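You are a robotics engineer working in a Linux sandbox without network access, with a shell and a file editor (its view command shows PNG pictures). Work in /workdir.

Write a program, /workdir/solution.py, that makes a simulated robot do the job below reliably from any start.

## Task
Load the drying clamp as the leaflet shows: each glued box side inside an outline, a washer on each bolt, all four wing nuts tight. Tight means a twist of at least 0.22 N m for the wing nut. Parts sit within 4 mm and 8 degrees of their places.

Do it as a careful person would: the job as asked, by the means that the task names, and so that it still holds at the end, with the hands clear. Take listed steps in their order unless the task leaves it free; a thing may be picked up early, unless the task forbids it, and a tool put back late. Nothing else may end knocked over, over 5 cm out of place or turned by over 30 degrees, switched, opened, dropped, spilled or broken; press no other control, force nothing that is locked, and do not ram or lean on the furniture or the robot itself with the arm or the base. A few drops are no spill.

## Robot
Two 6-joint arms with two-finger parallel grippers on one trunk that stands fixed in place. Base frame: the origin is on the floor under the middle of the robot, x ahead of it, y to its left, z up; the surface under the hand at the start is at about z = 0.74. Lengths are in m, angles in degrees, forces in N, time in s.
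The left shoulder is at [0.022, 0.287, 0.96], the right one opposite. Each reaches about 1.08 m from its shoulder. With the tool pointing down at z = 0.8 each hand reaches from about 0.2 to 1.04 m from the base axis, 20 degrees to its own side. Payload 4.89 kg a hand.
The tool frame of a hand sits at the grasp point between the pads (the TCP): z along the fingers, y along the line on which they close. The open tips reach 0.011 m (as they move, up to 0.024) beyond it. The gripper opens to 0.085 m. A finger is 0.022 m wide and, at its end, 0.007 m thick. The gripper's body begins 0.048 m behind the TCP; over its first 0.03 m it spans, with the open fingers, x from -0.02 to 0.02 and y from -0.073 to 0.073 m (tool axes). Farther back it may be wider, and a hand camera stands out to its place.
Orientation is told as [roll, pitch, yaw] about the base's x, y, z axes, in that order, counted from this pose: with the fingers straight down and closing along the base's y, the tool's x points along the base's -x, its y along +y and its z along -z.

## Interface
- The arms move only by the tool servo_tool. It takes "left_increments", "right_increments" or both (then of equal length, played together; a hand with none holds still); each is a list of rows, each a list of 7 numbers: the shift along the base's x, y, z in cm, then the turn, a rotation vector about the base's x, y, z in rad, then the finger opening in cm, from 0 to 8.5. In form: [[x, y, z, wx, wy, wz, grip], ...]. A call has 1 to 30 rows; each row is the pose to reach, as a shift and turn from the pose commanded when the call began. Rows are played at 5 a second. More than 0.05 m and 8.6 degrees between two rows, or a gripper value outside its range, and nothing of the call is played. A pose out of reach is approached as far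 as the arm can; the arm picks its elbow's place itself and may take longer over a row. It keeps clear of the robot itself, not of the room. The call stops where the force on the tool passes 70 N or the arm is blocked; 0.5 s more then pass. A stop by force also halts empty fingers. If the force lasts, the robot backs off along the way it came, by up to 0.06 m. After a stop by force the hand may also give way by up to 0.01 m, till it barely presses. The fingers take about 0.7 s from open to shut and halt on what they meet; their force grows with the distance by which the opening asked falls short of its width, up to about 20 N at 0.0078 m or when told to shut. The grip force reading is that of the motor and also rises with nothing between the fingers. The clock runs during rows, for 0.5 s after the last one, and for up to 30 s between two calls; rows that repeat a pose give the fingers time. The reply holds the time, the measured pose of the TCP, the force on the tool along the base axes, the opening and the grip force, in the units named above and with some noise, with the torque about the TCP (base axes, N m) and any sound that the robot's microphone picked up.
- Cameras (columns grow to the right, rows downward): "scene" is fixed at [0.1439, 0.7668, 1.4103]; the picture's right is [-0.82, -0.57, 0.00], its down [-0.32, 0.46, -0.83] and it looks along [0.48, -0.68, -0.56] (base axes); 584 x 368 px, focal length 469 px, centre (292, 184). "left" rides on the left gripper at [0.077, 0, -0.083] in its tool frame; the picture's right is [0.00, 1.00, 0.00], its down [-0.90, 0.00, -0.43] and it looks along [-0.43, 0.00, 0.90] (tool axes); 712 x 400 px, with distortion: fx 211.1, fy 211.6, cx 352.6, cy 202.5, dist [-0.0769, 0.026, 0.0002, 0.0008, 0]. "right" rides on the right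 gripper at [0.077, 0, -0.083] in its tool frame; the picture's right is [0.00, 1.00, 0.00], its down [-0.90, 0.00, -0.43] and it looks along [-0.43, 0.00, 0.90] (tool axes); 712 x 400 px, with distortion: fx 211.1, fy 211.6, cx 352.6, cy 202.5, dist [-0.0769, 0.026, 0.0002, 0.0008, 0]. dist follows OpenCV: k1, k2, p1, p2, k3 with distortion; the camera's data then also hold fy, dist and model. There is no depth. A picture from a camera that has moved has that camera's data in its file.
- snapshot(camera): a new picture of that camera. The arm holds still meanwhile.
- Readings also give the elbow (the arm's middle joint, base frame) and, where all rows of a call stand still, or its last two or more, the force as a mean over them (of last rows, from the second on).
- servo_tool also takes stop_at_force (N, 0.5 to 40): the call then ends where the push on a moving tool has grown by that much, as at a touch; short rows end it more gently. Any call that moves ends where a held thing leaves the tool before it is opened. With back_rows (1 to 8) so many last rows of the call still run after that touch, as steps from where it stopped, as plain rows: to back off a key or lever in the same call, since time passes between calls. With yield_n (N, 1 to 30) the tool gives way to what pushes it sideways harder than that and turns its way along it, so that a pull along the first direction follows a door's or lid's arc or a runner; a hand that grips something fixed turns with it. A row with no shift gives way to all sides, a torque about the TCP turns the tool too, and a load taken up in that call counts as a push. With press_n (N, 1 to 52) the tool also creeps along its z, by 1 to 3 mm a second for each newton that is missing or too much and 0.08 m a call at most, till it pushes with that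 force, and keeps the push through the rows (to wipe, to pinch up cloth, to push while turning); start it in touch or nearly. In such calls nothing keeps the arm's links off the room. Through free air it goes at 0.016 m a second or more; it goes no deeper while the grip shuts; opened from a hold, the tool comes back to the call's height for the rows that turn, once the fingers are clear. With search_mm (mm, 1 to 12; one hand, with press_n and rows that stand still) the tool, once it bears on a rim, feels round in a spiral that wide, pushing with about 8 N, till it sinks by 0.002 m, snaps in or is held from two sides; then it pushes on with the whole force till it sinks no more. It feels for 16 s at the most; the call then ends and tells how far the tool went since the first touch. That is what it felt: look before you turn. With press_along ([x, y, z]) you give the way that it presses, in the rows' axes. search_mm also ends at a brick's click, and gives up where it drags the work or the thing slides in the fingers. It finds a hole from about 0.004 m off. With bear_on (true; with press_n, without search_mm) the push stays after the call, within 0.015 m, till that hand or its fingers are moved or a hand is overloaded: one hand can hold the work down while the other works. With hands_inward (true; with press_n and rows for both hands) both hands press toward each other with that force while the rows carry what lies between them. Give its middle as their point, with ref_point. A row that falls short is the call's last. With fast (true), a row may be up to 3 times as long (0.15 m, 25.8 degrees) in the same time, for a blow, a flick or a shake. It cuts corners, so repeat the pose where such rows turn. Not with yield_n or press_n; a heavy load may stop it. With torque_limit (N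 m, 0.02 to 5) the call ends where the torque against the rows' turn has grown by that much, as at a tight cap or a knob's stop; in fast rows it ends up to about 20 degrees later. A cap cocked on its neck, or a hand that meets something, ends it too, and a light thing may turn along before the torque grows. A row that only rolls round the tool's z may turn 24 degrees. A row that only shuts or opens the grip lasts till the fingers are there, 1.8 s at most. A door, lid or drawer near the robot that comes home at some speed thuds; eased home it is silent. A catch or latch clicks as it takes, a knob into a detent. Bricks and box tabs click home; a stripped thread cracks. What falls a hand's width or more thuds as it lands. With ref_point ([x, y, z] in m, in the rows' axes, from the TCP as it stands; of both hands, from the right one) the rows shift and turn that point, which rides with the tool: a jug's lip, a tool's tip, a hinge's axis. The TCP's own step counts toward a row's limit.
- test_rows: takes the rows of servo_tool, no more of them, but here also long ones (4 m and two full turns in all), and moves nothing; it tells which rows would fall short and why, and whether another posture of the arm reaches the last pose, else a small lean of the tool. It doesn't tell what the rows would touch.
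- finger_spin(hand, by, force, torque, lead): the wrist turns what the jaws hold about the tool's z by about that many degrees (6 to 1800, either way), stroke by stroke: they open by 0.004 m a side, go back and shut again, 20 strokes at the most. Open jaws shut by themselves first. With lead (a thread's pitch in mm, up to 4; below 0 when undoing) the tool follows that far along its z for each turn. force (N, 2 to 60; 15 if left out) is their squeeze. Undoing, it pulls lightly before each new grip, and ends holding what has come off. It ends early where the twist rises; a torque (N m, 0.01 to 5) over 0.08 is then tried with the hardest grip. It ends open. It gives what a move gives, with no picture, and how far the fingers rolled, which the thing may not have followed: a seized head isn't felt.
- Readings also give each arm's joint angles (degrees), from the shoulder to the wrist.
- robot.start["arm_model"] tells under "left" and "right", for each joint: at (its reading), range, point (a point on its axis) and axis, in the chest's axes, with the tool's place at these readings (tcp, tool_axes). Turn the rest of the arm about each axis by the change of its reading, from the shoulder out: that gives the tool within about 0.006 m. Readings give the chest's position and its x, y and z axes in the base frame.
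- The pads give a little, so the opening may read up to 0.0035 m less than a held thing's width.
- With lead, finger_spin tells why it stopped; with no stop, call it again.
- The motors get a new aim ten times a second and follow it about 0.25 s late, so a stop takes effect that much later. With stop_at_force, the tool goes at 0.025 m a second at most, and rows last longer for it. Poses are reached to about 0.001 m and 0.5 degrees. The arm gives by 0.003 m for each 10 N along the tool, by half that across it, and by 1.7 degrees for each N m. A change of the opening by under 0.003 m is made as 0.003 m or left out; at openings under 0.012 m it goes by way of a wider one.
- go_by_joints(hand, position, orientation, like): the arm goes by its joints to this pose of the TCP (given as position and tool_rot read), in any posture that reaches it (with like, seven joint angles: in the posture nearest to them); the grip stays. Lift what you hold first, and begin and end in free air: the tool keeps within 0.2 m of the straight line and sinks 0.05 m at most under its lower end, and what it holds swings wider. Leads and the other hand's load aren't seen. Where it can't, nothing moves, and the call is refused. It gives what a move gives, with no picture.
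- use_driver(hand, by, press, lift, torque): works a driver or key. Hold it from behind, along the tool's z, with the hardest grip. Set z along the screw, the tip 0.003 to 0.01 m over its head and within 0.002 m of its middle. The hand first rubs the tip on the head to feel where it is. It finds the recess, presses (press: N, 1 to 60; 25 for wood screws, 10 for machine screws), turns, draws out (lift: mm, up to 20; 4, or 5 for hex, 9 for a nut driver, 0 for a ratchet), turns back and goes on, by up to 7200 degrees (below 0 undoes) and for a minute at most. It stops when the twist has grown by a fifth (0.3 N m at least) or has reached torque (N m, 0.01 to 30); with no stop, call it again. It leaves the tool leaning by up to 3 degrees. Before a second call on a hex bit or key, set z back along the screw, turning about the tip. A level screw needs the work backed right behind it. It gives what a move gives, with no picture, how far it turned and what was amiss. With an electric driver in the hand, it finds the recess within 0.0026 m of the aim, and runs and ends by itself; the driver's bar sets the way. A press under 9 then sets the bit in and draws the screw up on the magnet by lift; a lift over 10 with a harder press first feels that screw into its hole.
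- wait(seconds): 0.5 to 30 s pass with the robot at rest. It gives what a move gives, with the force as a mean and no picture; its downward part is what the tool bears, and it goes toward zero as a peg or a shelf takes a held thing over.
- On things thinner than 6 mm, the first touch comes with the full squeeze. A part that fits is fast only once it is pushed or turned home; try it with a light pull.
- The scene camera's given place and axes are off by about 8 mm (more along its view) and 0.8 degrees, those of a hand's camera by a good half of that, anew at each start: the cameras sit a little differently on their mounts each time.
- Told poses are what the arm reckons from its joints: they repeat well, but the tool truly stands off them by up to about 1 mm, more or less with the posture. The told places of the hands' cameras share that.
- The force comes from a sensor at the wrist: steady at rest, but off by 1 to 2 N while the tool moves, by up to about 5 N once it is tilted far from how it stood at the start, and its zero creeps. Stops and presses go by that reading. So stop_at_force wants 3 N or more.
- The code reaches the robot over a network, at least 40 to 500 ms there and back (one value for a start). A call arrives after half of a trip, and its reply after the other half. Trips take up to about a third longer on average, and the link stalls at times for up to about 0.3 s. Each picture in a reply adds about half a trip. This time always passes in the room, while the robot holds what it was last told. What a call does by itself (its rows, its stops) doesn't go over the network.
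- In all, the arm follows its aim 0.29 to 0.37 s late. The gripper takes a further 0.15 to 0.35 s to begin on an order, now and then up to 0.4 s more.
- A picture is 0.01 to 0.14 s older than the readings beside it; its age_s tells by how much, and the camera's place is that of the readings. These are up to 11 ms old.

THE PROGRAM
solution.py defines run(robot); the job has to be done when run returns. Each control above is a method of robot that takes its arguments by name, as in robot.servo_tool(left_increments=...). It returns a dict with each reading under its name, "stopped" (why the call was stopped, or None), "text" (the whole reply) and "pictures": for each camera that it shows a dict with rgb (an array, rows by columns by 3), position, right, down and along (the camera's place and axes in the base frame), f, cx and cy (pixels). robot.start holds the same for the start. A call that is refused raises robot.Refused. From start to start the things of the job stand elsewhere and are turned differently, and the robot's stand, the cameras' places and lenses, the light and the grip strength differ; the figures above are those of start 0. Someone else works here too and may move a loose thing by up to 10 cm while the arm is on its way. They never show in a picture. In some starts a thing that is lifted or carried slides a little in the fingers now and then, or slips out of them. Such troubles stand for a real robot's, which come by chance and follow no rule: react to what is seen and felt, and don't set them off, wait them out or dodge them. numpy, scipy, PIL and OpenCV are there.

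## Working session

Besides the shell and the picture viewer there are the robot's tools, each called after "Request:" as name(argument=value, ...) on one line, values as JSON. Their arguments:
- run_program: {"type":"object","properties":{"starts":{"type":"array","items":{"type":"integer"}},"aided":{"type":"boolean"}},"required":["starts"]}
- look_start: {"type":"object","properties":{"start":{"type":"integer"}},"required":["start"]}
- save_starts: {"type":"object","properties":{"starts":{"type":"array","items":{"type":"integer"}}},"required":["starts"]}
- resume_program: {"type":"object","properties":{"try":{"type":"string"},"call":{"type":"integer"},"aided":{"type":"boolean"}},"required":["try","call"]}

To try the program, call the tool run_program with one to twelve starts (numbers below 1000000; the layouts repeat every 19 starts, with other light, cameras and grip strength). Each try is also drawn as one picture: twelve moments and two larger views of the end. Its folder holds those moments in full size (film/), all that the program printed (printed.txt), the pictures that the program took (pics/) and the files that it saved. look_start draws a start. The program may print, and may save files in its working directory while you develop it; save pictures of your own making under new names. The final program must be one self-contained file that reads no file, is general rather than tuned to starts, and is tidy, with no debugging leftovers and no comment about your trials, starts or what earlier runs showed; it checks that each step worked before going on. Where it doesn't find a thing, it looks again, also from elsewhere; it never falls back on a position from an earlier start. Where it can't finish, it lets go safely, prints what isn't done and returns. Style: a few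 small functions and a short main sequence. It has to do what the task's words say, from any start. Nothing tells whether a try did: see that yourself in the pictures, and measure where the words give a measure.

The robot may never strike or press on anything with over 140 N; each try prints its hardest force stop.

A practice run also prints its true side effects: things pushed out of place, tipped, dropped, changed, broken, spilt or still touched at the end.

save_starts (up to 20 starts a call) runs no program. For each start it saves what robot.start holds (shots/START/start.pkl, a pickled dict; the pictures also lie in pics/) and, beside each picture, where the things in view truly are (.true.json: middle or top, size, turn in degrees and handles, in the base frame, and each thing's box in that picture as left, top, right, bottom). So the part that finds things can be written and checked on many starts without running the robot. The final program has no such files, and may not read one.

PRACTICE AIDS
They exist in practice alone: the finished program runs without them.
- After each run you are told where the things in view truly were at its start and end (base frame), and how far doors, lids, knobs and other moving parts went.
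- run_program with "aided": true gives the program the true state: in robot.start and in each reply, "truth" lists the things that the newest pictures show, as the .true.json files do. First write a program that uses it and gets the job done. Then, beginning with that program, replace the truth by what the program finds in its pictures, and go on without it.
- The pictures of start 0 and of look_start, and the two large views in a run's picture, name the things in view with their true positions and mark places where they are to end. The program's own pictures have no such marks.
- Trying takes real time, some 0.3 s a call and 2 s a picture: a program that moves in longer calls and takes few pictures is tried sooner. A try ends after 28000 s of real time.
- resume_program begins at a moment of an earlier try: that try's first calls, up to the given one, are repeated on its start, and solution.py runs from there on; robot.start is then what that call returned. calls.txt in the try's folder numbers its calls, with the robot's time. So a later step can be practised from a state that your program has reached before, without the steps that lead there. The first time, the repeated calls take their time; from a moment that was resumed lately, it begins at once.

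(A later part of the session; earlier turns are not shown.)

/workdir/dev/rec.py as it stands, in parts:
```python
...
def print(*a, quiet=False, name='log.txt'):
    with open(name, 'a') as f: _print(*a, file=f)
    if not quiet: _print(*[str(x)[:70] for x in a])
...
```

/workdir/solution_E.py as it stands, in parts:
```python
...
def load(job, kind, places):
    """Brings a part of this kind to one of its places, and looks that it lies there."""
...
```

```bash
cd /workdir; cmp solution.py solution_E.py && echo same; ls runs/028_start103 runs/028_start103/film; python3 -c "
from PIL import Image
import glob
print(Image.open('runs/028_start103/film.png').size,[ (f[-20:],Image.open(f).size) for f in sorted(glob.glob('runs/028_start103/film/*.png'))[-3:]])"; ls runs/028_start103/pics | tail -6
```

```text
same
runs/028_start103:
calls.txt
film
film.png
pics
printed.txt
solution.py

runs/028_start103/film:
00_0s.png
01_61s.png
02_160s.png
03_283s.png
04_443s.png
05_684s.png
06_1042s.png
07_1287s.png
08_1592s.png
09_1964s.png
10_2544s.png
11_2983s.png
(1280, 1000) [('03/film/09_1964s.png', (640, 400)), ('03/film/10_2544s.png', (640, 400)), ('03/film/11_2983s.png', (640, 400))]
908_left.json
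908_left.png
920_left.json
920_left.png
963_right.json
963_right.png
```

View /workdir/runs/028_start103/film.png

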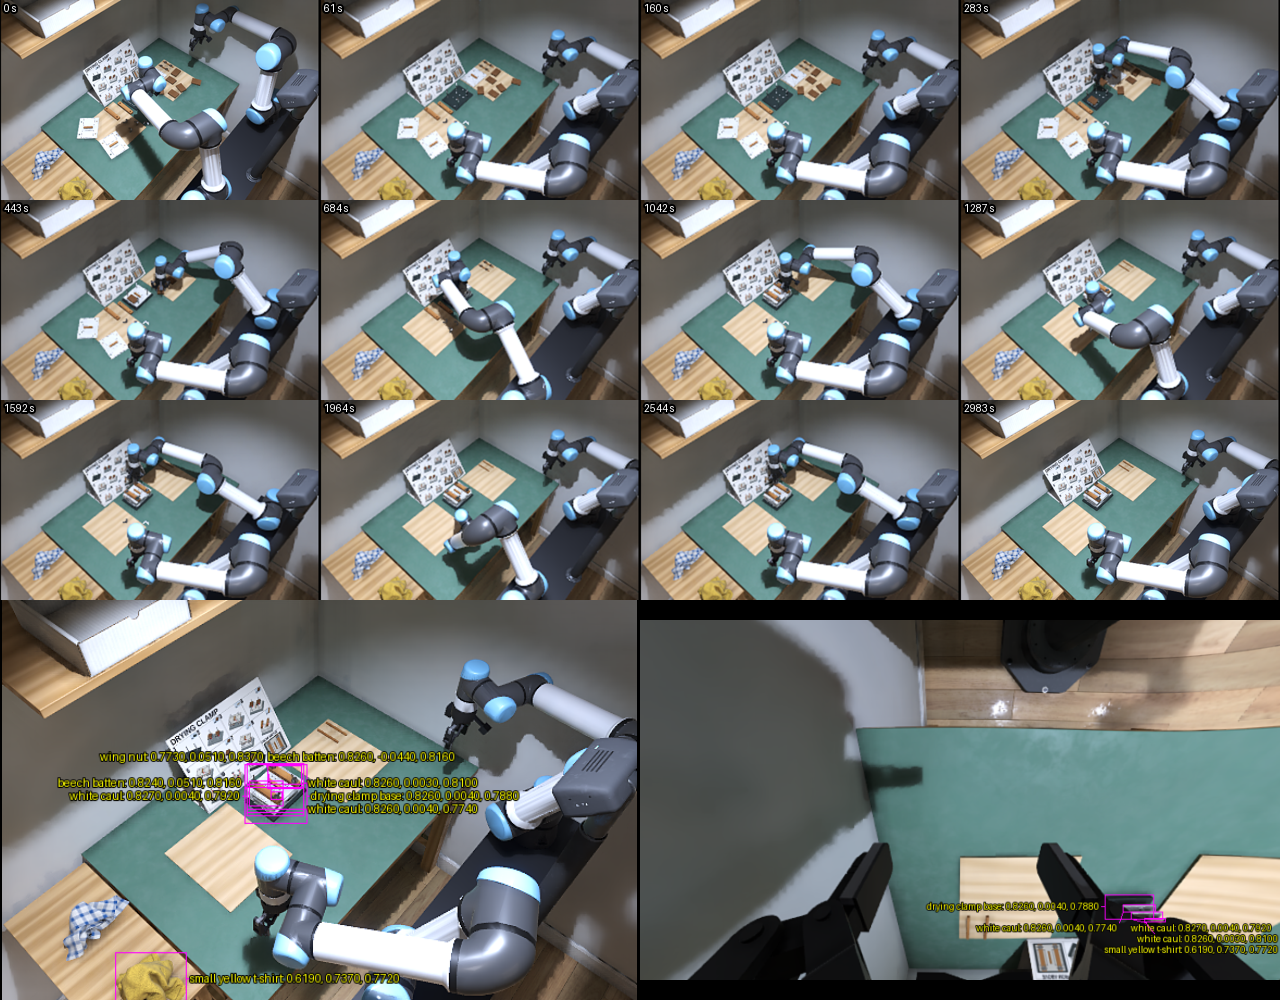

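```bash
cd /workdir; cat > dev/t62.py <<'E'
import glob, json, numpy as np, cv2, re
C={96:(.704,.013),97:(.765,.011),98:(.798,-.091),99:(.694,-.003),101:(.712,-.116),103:(.826,.004),107:(.804,.019),108:(.615,-.02),109:(.762,-.013),110:(.751,.019)}
tiles=[]
for s,(x,y) in C.items():
    fs=sorted(glob.glob(f'runs/028_start{s}/pics/*.json'),key=lambda f:int(re.search(r'pics/(\d+)',f).group(1)))
    fs=[f for f in fs if 'true' not in f and 'scene' not in f][-8:]
    best=None
    for f in fs:
        d=json.load(open(f)); p=np.array([x,y,.82])-d['position']
        z=p@d['along']; u=d['cx']+d['f']*(p@d['right'])/z; v=d['cy']+d['f']*(p@d['down'])/z
        score=abs(u-356)+abs(v-150)
        if best is None or score<best[0]: best=(score,f,u,v,d['f']*.115/z)
    _,f,u,v,r=best
    im=cv2.imread(f[:-5]+'.png'); k=200/r
    t=cv2.warpAffine(im,np.array([[k,0,200-k*u],[0,k,200-k*v]]),(400,400),flags=cv2.INTER_CUBIC)
    cv2.putText(t,f'{s} '+f.split('/')[-1][:-5],(5,18),0,.6,(0,255,255),2); tiles.append(t)
tiles+= [np.zeros_like(tiles[0])]*2
cv2.imwrite('v/endE.png',np.vstack([np.hstack(tiles[i:i+4]) for i in (0,4,8)]))
E
python3 dev/t62.py; cat > dev/t63.py <<'E'
import numpy as np
# (base x, y, yaw), then (kind, x, y, yaw) as listed at the end of each run
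R={96:((.704,.013,115),[('s',.685,.057,-65),('s',.684,.057,-65),('s',.683,.057,-65),('c',.705,.013,-65),('b',.684,.056,115),('b',.725,-.03,-65)]),
97:((.765,.011,-88),[('s',.763,.058,92),('s',.765,.058,-88),('s',.764,.058,-87),('c',.765,.01,-88),('c',.766,.011,92),('b',.763,.058,-88),('b',.767,-.038,-88)]),
98:((.798,-.091,-171),[('c',.798,-.09,-171),('c',.799,-.09,-171),('b',.846,-.083,9),('b',.751,-.097,-171)]),
99:((.694,-.003,-92),[('s',.692,-.051,-92),('s',.692,-.05,-92),('c',.694,-.003,-92),('b',.697,.044,-92),('b',.692,-.051,-92)]),
101:((.712,-.116,-17),[('c',.713,-.117,-17),('s',.667,-.102,163),('b',.758,-.129,163),('b',.667,-.102,163)]),
103:((.826,.004,-88),[('c',.827,.004,91),('c',.826,.003,-88),('b',.824,.051,-88),('b',.826,-.044,-88)]),
107:((.804,.019,-88),[('c',.804,.018,92),('c',.804,.019,91),('b',.801,.067,-88),('b',.805,-.03,-88)]),
108:((.615,-.02,-159),[('s',.571,-.037,21),('s',.571,-.038,-159),('c',.614,-.02,-159),('b',.659,-.002,-159),('b',.57,-.037,-159)]),
109:((.762,-.013,-36),[('c',.763,-.014,144),('b',.723,.014,-36),('b',.801,-.043,-36)]),
110:((.751,.019,175),[('s',.705,.022,-5),('s',.703,.022,-4),('s',.704,.022,-5),('c',.752,.017,175),('c',.752,.019,-4),('b',.704,.022,175),('b',.8,.014,176)])}
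for s,((x,y,a),ps) in R.items():
    u=np.array([np.cos(np.radians(a)),np.sin(np.radians(a))]); e=[];g=[]
    for k,px,py,pa in ps:
        d=np.array([px-x,py-y]); e.append(min(np.linalg.norm(d-w*u*(k!='c')*.048) for w in(1,-1))); g.append(abs((pa-a+90)%180-90))
    print(s,'worst mm %.1f deg %d'%(max(e)*1e3,max(g)))
E
python3 dev/t63.py
```

```text
96 worst mm 1.4 deg 0
97 worst mm 1.9 deg 1
98 worst mm 1.6 deg 0
99 worst mm 1.6 deg 0
101 worst mm 1.4 deg 0
103 worst mm 1.7 deg 1
107 worst mm 1.3 deg 1
108 worst mm 1.1 deg 0
109 worst mm 1.8 deg 0
110 worst mm 2.2 deg 1
```

View /workdir/v/endE.png

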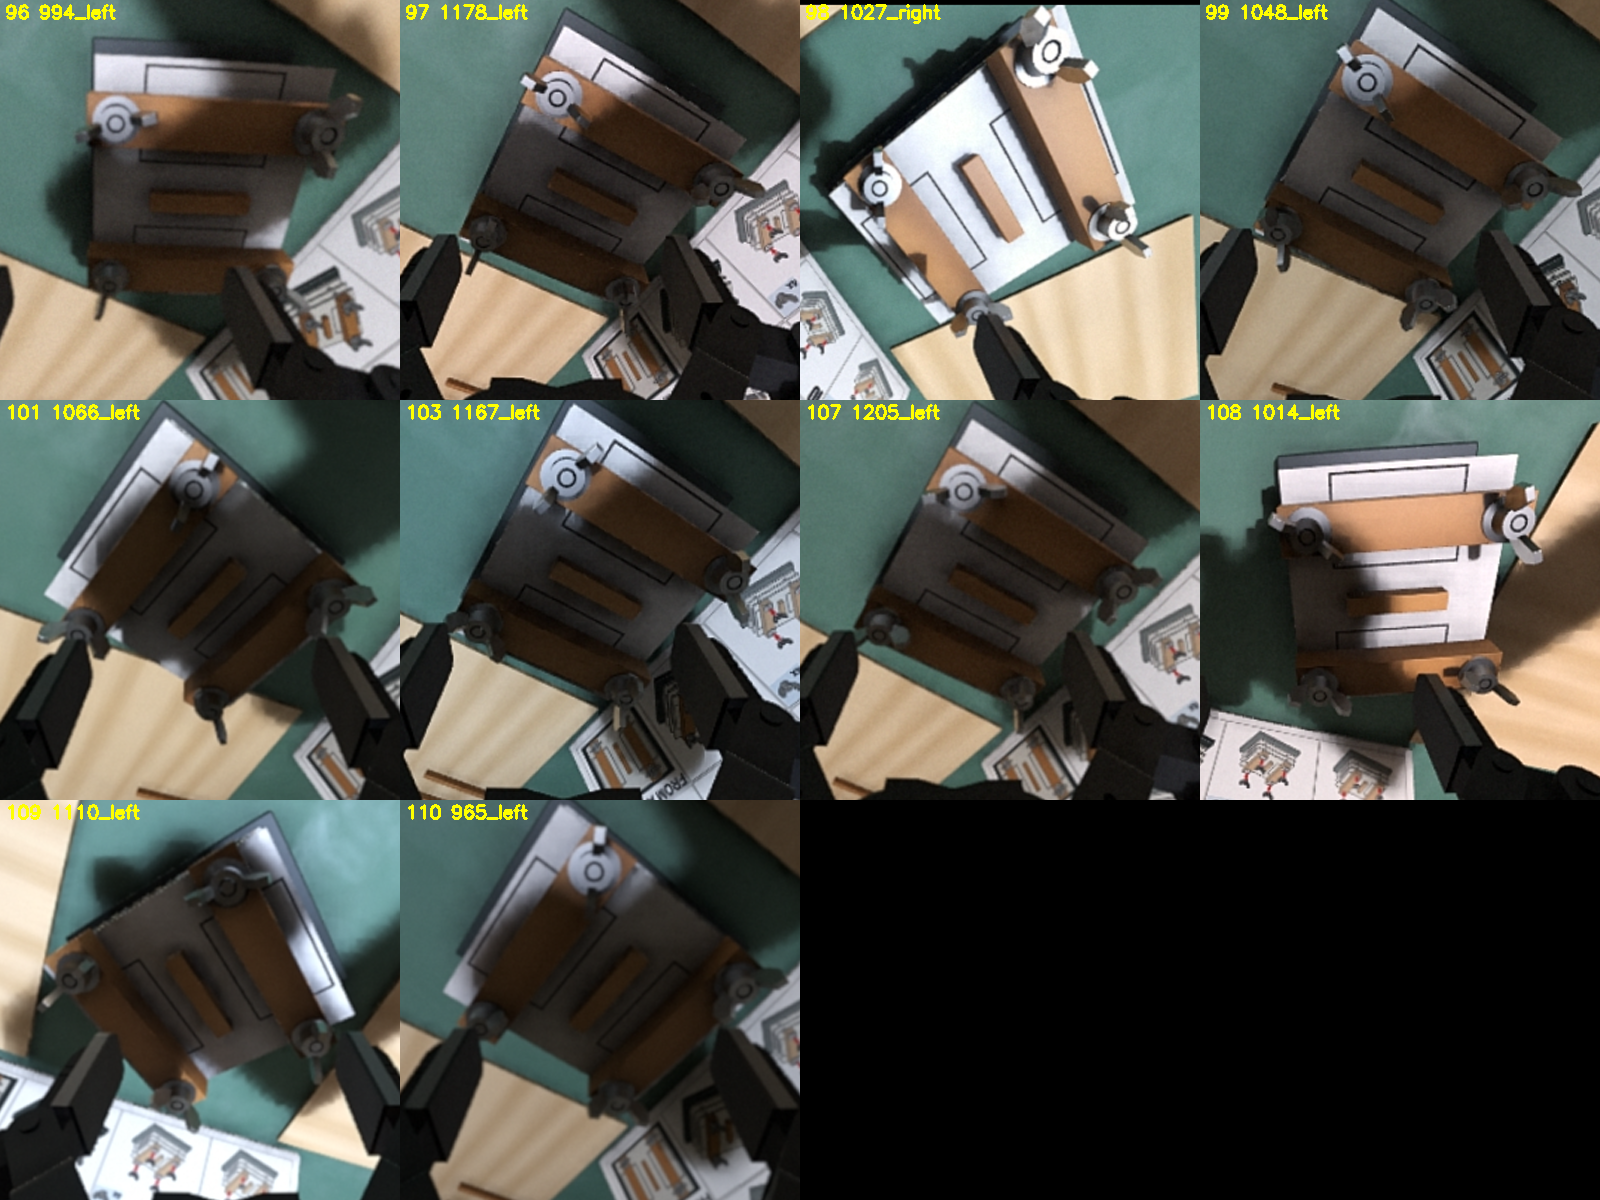

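```bash
cd /workdir; cat > dev/t64.py <<'E'
import glob, json, numpy as np, cv2, re, sys
C={96:(.705,.013,115),97:(.766,.010,-87),98:(.8,-.092,-171),99:(.694,-.003,-92),101:(.713,-.117,-17),103:(.829,.003,-89),107:(.805,.02,-88),108:(.616,-.021,-159),109:(.763,-.014,-36),110:(.751,.018,175)}
def top(f,x,y,a,z,n=160):
    d=json.load(open(f)); g=np.linspace(-.095,.095,n); u,v=np.meshgrid(g,-g); c,s=np.cos(np.radians(a)),np.sin(np.radians(a))
    p=np.stack([x+c*u-s*v,y+s*u+c*v,np.full_like(u,z)],-1)-d['position']; w=p@d['along']
    if w.min()<.03 or w.mean()>.33: return None
    X,Y=p@d['right']/w,p@d['down']/w; r=X*X+Y*Y; k=1+d['dist'][0]*r+d['dist'][1]*r*r
    mu,mv=d['cx']+d['f']*X*k,d['cy']+d['fy']*Y*k
    if ((mu<0)|(mu>711)|(mv<0)|(mv>399)).mean()>.15: return None
    return cv2.remap(cv2.imread(f[:-5]+'.png'),mu.astype('f4'),mv.astype('f4'),cv2.INTER_CUBIC)
rows=[]
for s,(x,y,a) in C.items():
    fs=sorted([f for f in glob.glob(f'runs/028_start{s}/pics/*.json') if 'true' not in f and 'scene' not in f],key=lambda f:int(re.search(r'pics/(\d+)',f).group(1)))
    seq=[]
    for f in fs:
        t=top(f,x,y,a,.78)
        if t is None: continue
        t=t.astype(float); br=(t[...,2]>1.35*t[...,0])&(t[...,2]>1.15*t[...,1])&(t[...,2]>25)
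        m=[br[60:100,c-12:c+12].mean() for c in (40,120)]
        seq.append((f,min(m),max(m),(t.max(-1)<30).mean()))
    seg=[];on=False
    for f,lo,hi,dark in seq:
        if lo>.6:
            if not on: seg.append([])
            seg[-1].append((dark,f)); on=True
        elif hi<.5 or lo<.15: on=False
    print(s,[(len(g),re.search(r'pics/(\d+)',g[0][1]).group(1)) for g in seg[:8]])
E
python3 dev/t64.py; grep -n "def check_sides" -A16 solution.py; grep -n "^def load(" -A34 solution.py
```

```text
96 [(3, '119'), (4, '201'), (4, '281'), (3, '847'), (1, '972')]
97 [(3, '117'), (3, '221'), (3, '299'), (4, '378'), (1, '510'), (1, '516'), (2, '549'), (3, '571')]
98 [(2, '124'), (2, '204'), (2, '286'), (1, '1012')]
99 [(3, '115'), (3, '196'), (3, '277'), (1, '588'), (1, '642'), (1, '803'), (2, '837'), (2, '1038')]
101 [(2, '127'), (2, '208'), (2, '288'), (3, '374'), (1, '458'), (1, '533'), (1, '605'), (1, '631')]
103 [(3, '120'), (3, '202'), (3, '284'), (1, '620'), (1, '681'), (2, '872'), (3, '1021'), (1, '1157')]
107 [(3, '121'), (2, '213'), (2, '290'), (3, '362'), (2, '456'), (1, '489'), (1, '626'), (1, '652')]
108 [(2, '126'), (2, '210'), (2, '310'), (1, '446'), (1, '523'), (6, '703'), (1, '998')]
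109 [(3, '114'), (3, '195'), (3, '276'), (1, '419'), (1, '471'), (1, '521'), (1, '590'), (1, '638')]
110 [(3, '117'), (2, '206'), (2, '290'), (2, '392'), (1, '473'), (1, '511'), (1, '557'), (1, '598')]
1238:def check_sides(job, arm):
1239-    """Looks past the load whether a falling part has knocked the box sides that lie uncovered."""
1240-    sides, job.shaken = list(takewhile(lambda part: part.kind is SIDE, job.stack[::-1])), False
1241-    if sides:
1242-        pan = arm.posture(arm.clamp @ DOWN).pan
1243-        view = arm.look_at(arm.clamp[:3, 3], pan + wrap(heading(arm.clamp) + np.pi / 2 - pan, np.pi), TRANSIT)
1244-        clamp_has_moved(job, arm, view)
1245-        for side in sides:
1246-            fit = fit_shape(SIDE_SHAPE, arm.clamp @ side.pose, [view], [0.005, 0.005, 0.0004, 0.006, 0.006, 0.1])
1247-            off = departure(arm.clamp @ side.pose, fit.pose)
1248-            if fit.support < SIDE.support - 0.1 or np.hypot(*off[:2]) > 0.0025 or abs(off[5]) > 5 * DEG:
1249-                job.stack.remove(side)
1250-    if any(side not in job.stack for side in sides):
1251-        job.wanted = (SIDE,)
1252-        raise Mishap("a box side has been knocked out of its outline")
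1253-
1254-
1255:def load(job, kind, places):
1256-    """Brings a part of this kind to one of its places, and looks that it lies there."""
1257-    for part in job.loose:
1258-        if part.kind is kind and count_as_loaded(job, job.busy, part, places):
1259-            return job.loose.remove(part)
1260-    arm = fetch(job, (kind,), lambda arm, held: choose_place(job, arm, held, places) is not None)
1261-    if arm is None:
1262-        shove(job, (kind,))
1263-        raise Mishap(f"no {kind.name} was found that can be picked up")
1264-    if job.shaken:
1265-        check_sides(job, arm)
1266-    place = hover(job, arm, places)
1267-    lower_into(arm, place)
1268-    let_go(arm)
1269-    arm.grip(0.085)
1270-    views = [arm.look(), arm.look_at(place[:3, 3], heading(arm.pose @ DOWN), TRANSIT)]
1271-    fit = fit_shape(kind.shape, place, views, kind.spread() / 2)
1272-    if fit.support < kind.support - 0.1 or not count_as_loaded(job, arm, Part(kind, fit.pose), places):
1273-        raise Mishap(f"the {kind.name} doesn't lie at its place")
1274-
1275-
1276-# ---------------------------------------------------------------- wing nuts
1277-
1278-LEAD = 0.00125  # of the thread, for each turn
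1279-CAUGHT = BOLT_LENGTH - 0.0032  # a nut's height over the base as it catches the thread
1280-SEAT = 3 * (SIDE_HEIGHT + CAUL_HEIGHT) + BATTEN_HEIGHT + WASHER_HEIGHT  # and when it is home
1281-SNUG, STILL_TIGHT, TIGHT = 0.12, 0.30, 0.35  # N m
1282-WING_GRIP = 0.013 + tip_reach(NUT.width)  # the TCP's height over a nut's underside while it is turned
1283-PAST_WINGS = 0.052  # an opening at which the fingers clear the wings
1284-
1285-
1286-def resting_pitches(held):
1287-    """The tool's pitches at which the held nut would come to stand, or else to lie flat; with the room each needs."""
1288-    axis = (held.pose @ LAID_DOWN if held.kind is LYING_NUT else held.pose)[:3, 2]
1289-    pitches = np.arange(-30, 71, 2) * DEG
```

```bash
cd /workdir; cat >> dev/t64.py <<'E'
    row=[]
    for g,z in zip(seg[:3],(.766,.784,.802)):
        f=g[1][1]; t=top(f,x,y,a,z-.006,200); t=t if t is not None else top(f,x,y,a,.78,200)
        t=(255*(t/255.)**.6).astype('u1'); cv2.putText(t,f'{s} '+f.split('/')[-1][:4],(3,14),0,.45,(0,255,255),1); row.append(t)
    rows.append(np.hstack(row))
cv2.imwrite('v/sidesE.png',np.hstack([np.vstack(rows[:5]),np.vstack(rows[5:])]))
E
python3 dev/t64.py >/dev/null; cat > dev/t65.py <<'E'
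import glob, json, numpy as np, cv2, re
N={97:(.716,-.039),103:(.777,-.046),107:(.755,-.031)}
rows=[]
for s,(x,y) in N.items():
    fs=sorted([f for f in glob.glob(f'runs/028_start{s}/pics/*.json') if 'scene' not in f],key=lambda f:int(re.search(r'pics/(\d+)',f).group(1)))[-8:]
    row=[]
    for f in fs:
        d=json.load(open(f)); p=np.array([x,y,.83])-d['position']; z=p@d['along']; X,Y=p@d['right']/z,p@d['down']/z; r=X*X+Y*Y; k=1+d['dist'][0]*r+d['dist'][1]*r*r
        u,v=d['cx']+d['f']*X*k,d['cy']+d['fy']*Y*k; m=90/(d['f']*.028/z)
        t=cv2.warpAffine(cv2.imread(f[:-5]+'.png'),np.array([[m,0,90-m*u],[0,m,90-m*v]]),(180,180),flags=cv2.INTER_CUBIC)
        t=(255*(t/255.)**.6).astype('u1'); cv2.putText(t,str(s),(3,14),0,.45,(0,255,255),1); row.append(t)
    rows.append(np.hstack(row))
cv2.imwrite('v/washE.png',np.vstack(rows))
E
python3 dev/t65.py
```

```text
(no output)
```

View /workdir/v/sidesE.png

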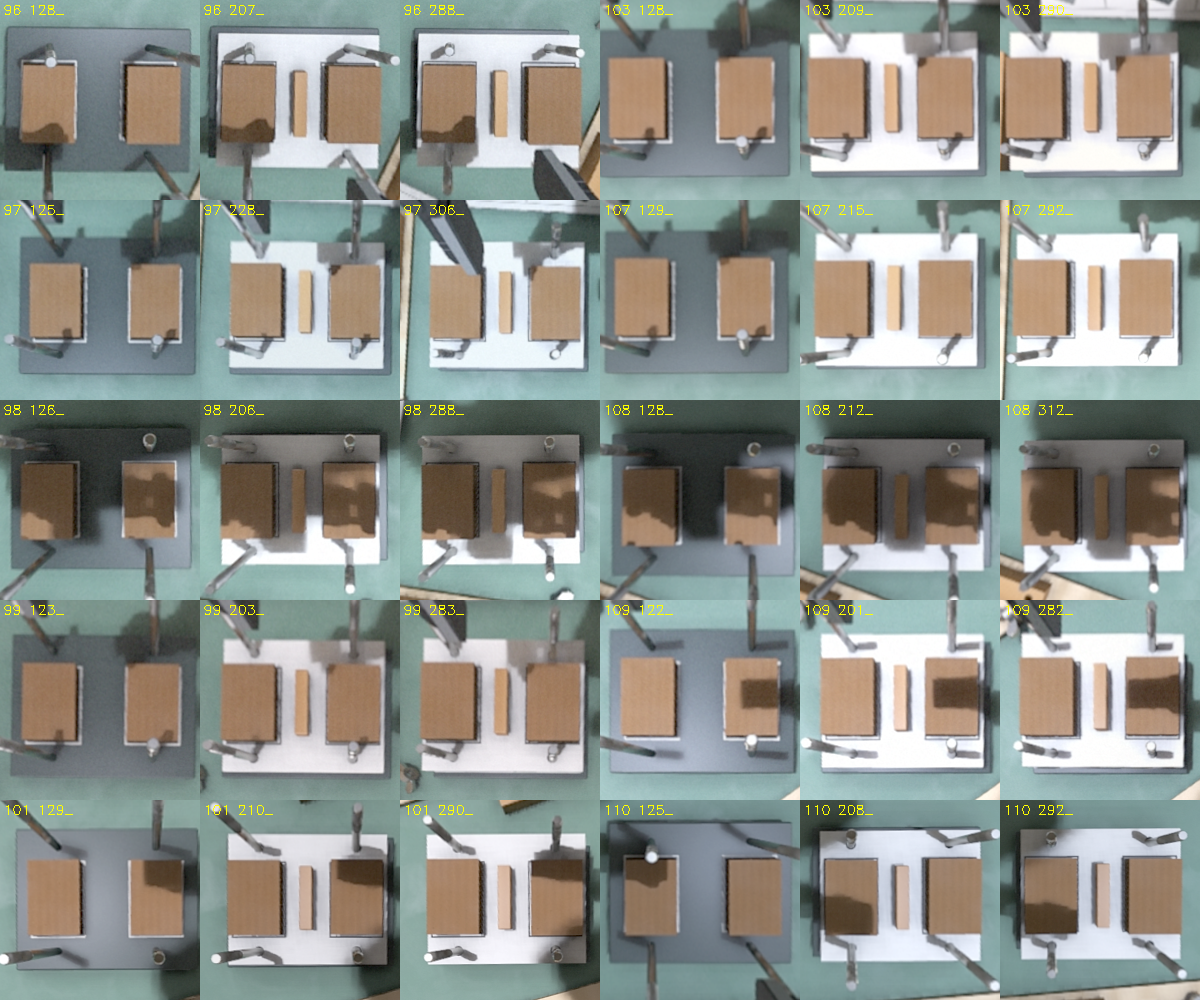

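View /workdir/v/washE.png

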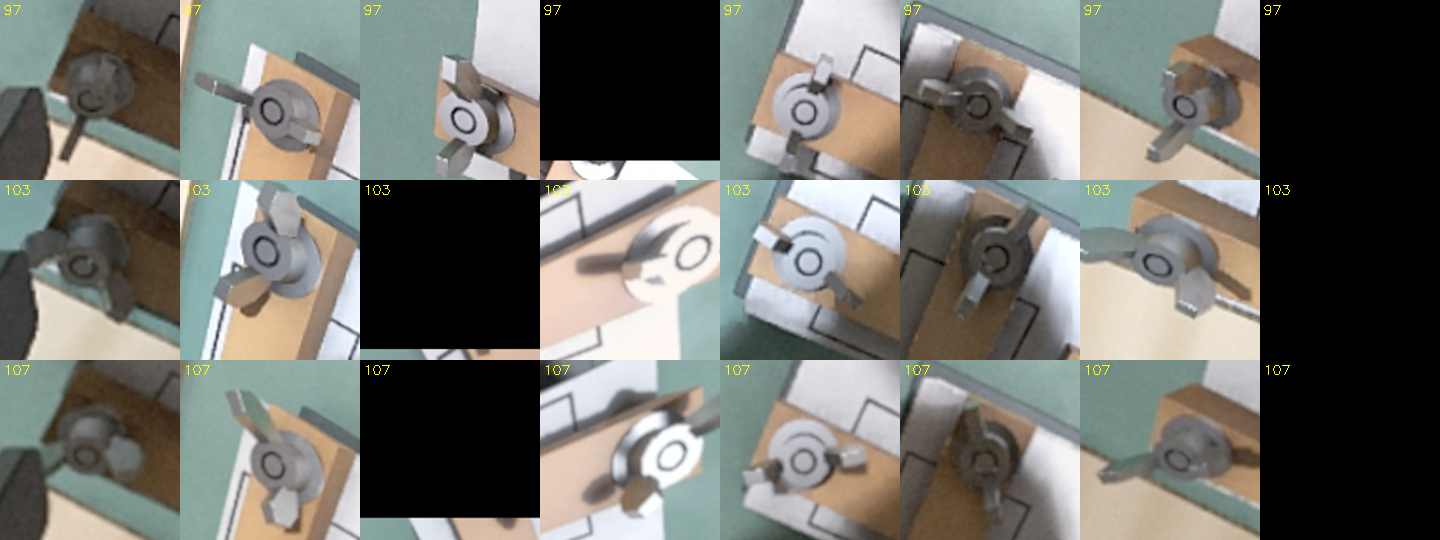

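```bash
cd /workdir; cmp solution.py runs/028_start110/solution.py && echo "identical to the file that ran"; grep -n -i -E "truth|pickle|open\(|imread|imwrite|np\.load|trial|batch|debug|TODO|start [0-9]|runs/" solution.py | head; sed -n 1,22p solution.py; cat runs/028_start*/printed.txt | grep Mishap | sort | uniq -c
```

```text
identical to the file that ran
"""Load the drying clamp: three layers of box sides and cauls, battens, washers and wing nuts.

Lengths are in metres and angles in radians; a pose is a 4 x 4 matrix in the robot's base frame.
"""
from collections import namedtuple
from copy import copy
from dataclasses import dataclass
from functools import lru_cache
from itertools import product, takewhile

import cv2
import numpy as np
from scipy.ndimage import gaussian_filter1d, map_coordinates, maximum_filter1d
from scipy.optimize import least_squares
from scipy.spatial.transform import Rotation

DEG = np.pi / 180
TABLE = 0.740
TRANSIT = TABLE + 0.155  # a height of the TCP at which fingers and load pass over the bolts
DOWN = np.diag([-1.0, 1.0, -1.0, 1.0])  # the tool pointing straight down
FOREARM_BULK = 0.076  # how far the forearm's end stands out from its middle, with a margin
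CAMERA_IN_TOOL = np.array([0.077, 0.0, -0.083])
      1 Mishap: a batten is not where it was.
      2 Mishap: a box side is not where it was.
      3 Mishap: a wing nut is not where it was.
      8 Mishap: no wing nut was found that can be picked up.
      2 Mishap: the fingers missed a wing nut.
      1 Mishap: the wing nut slipped out of the fingers.
```

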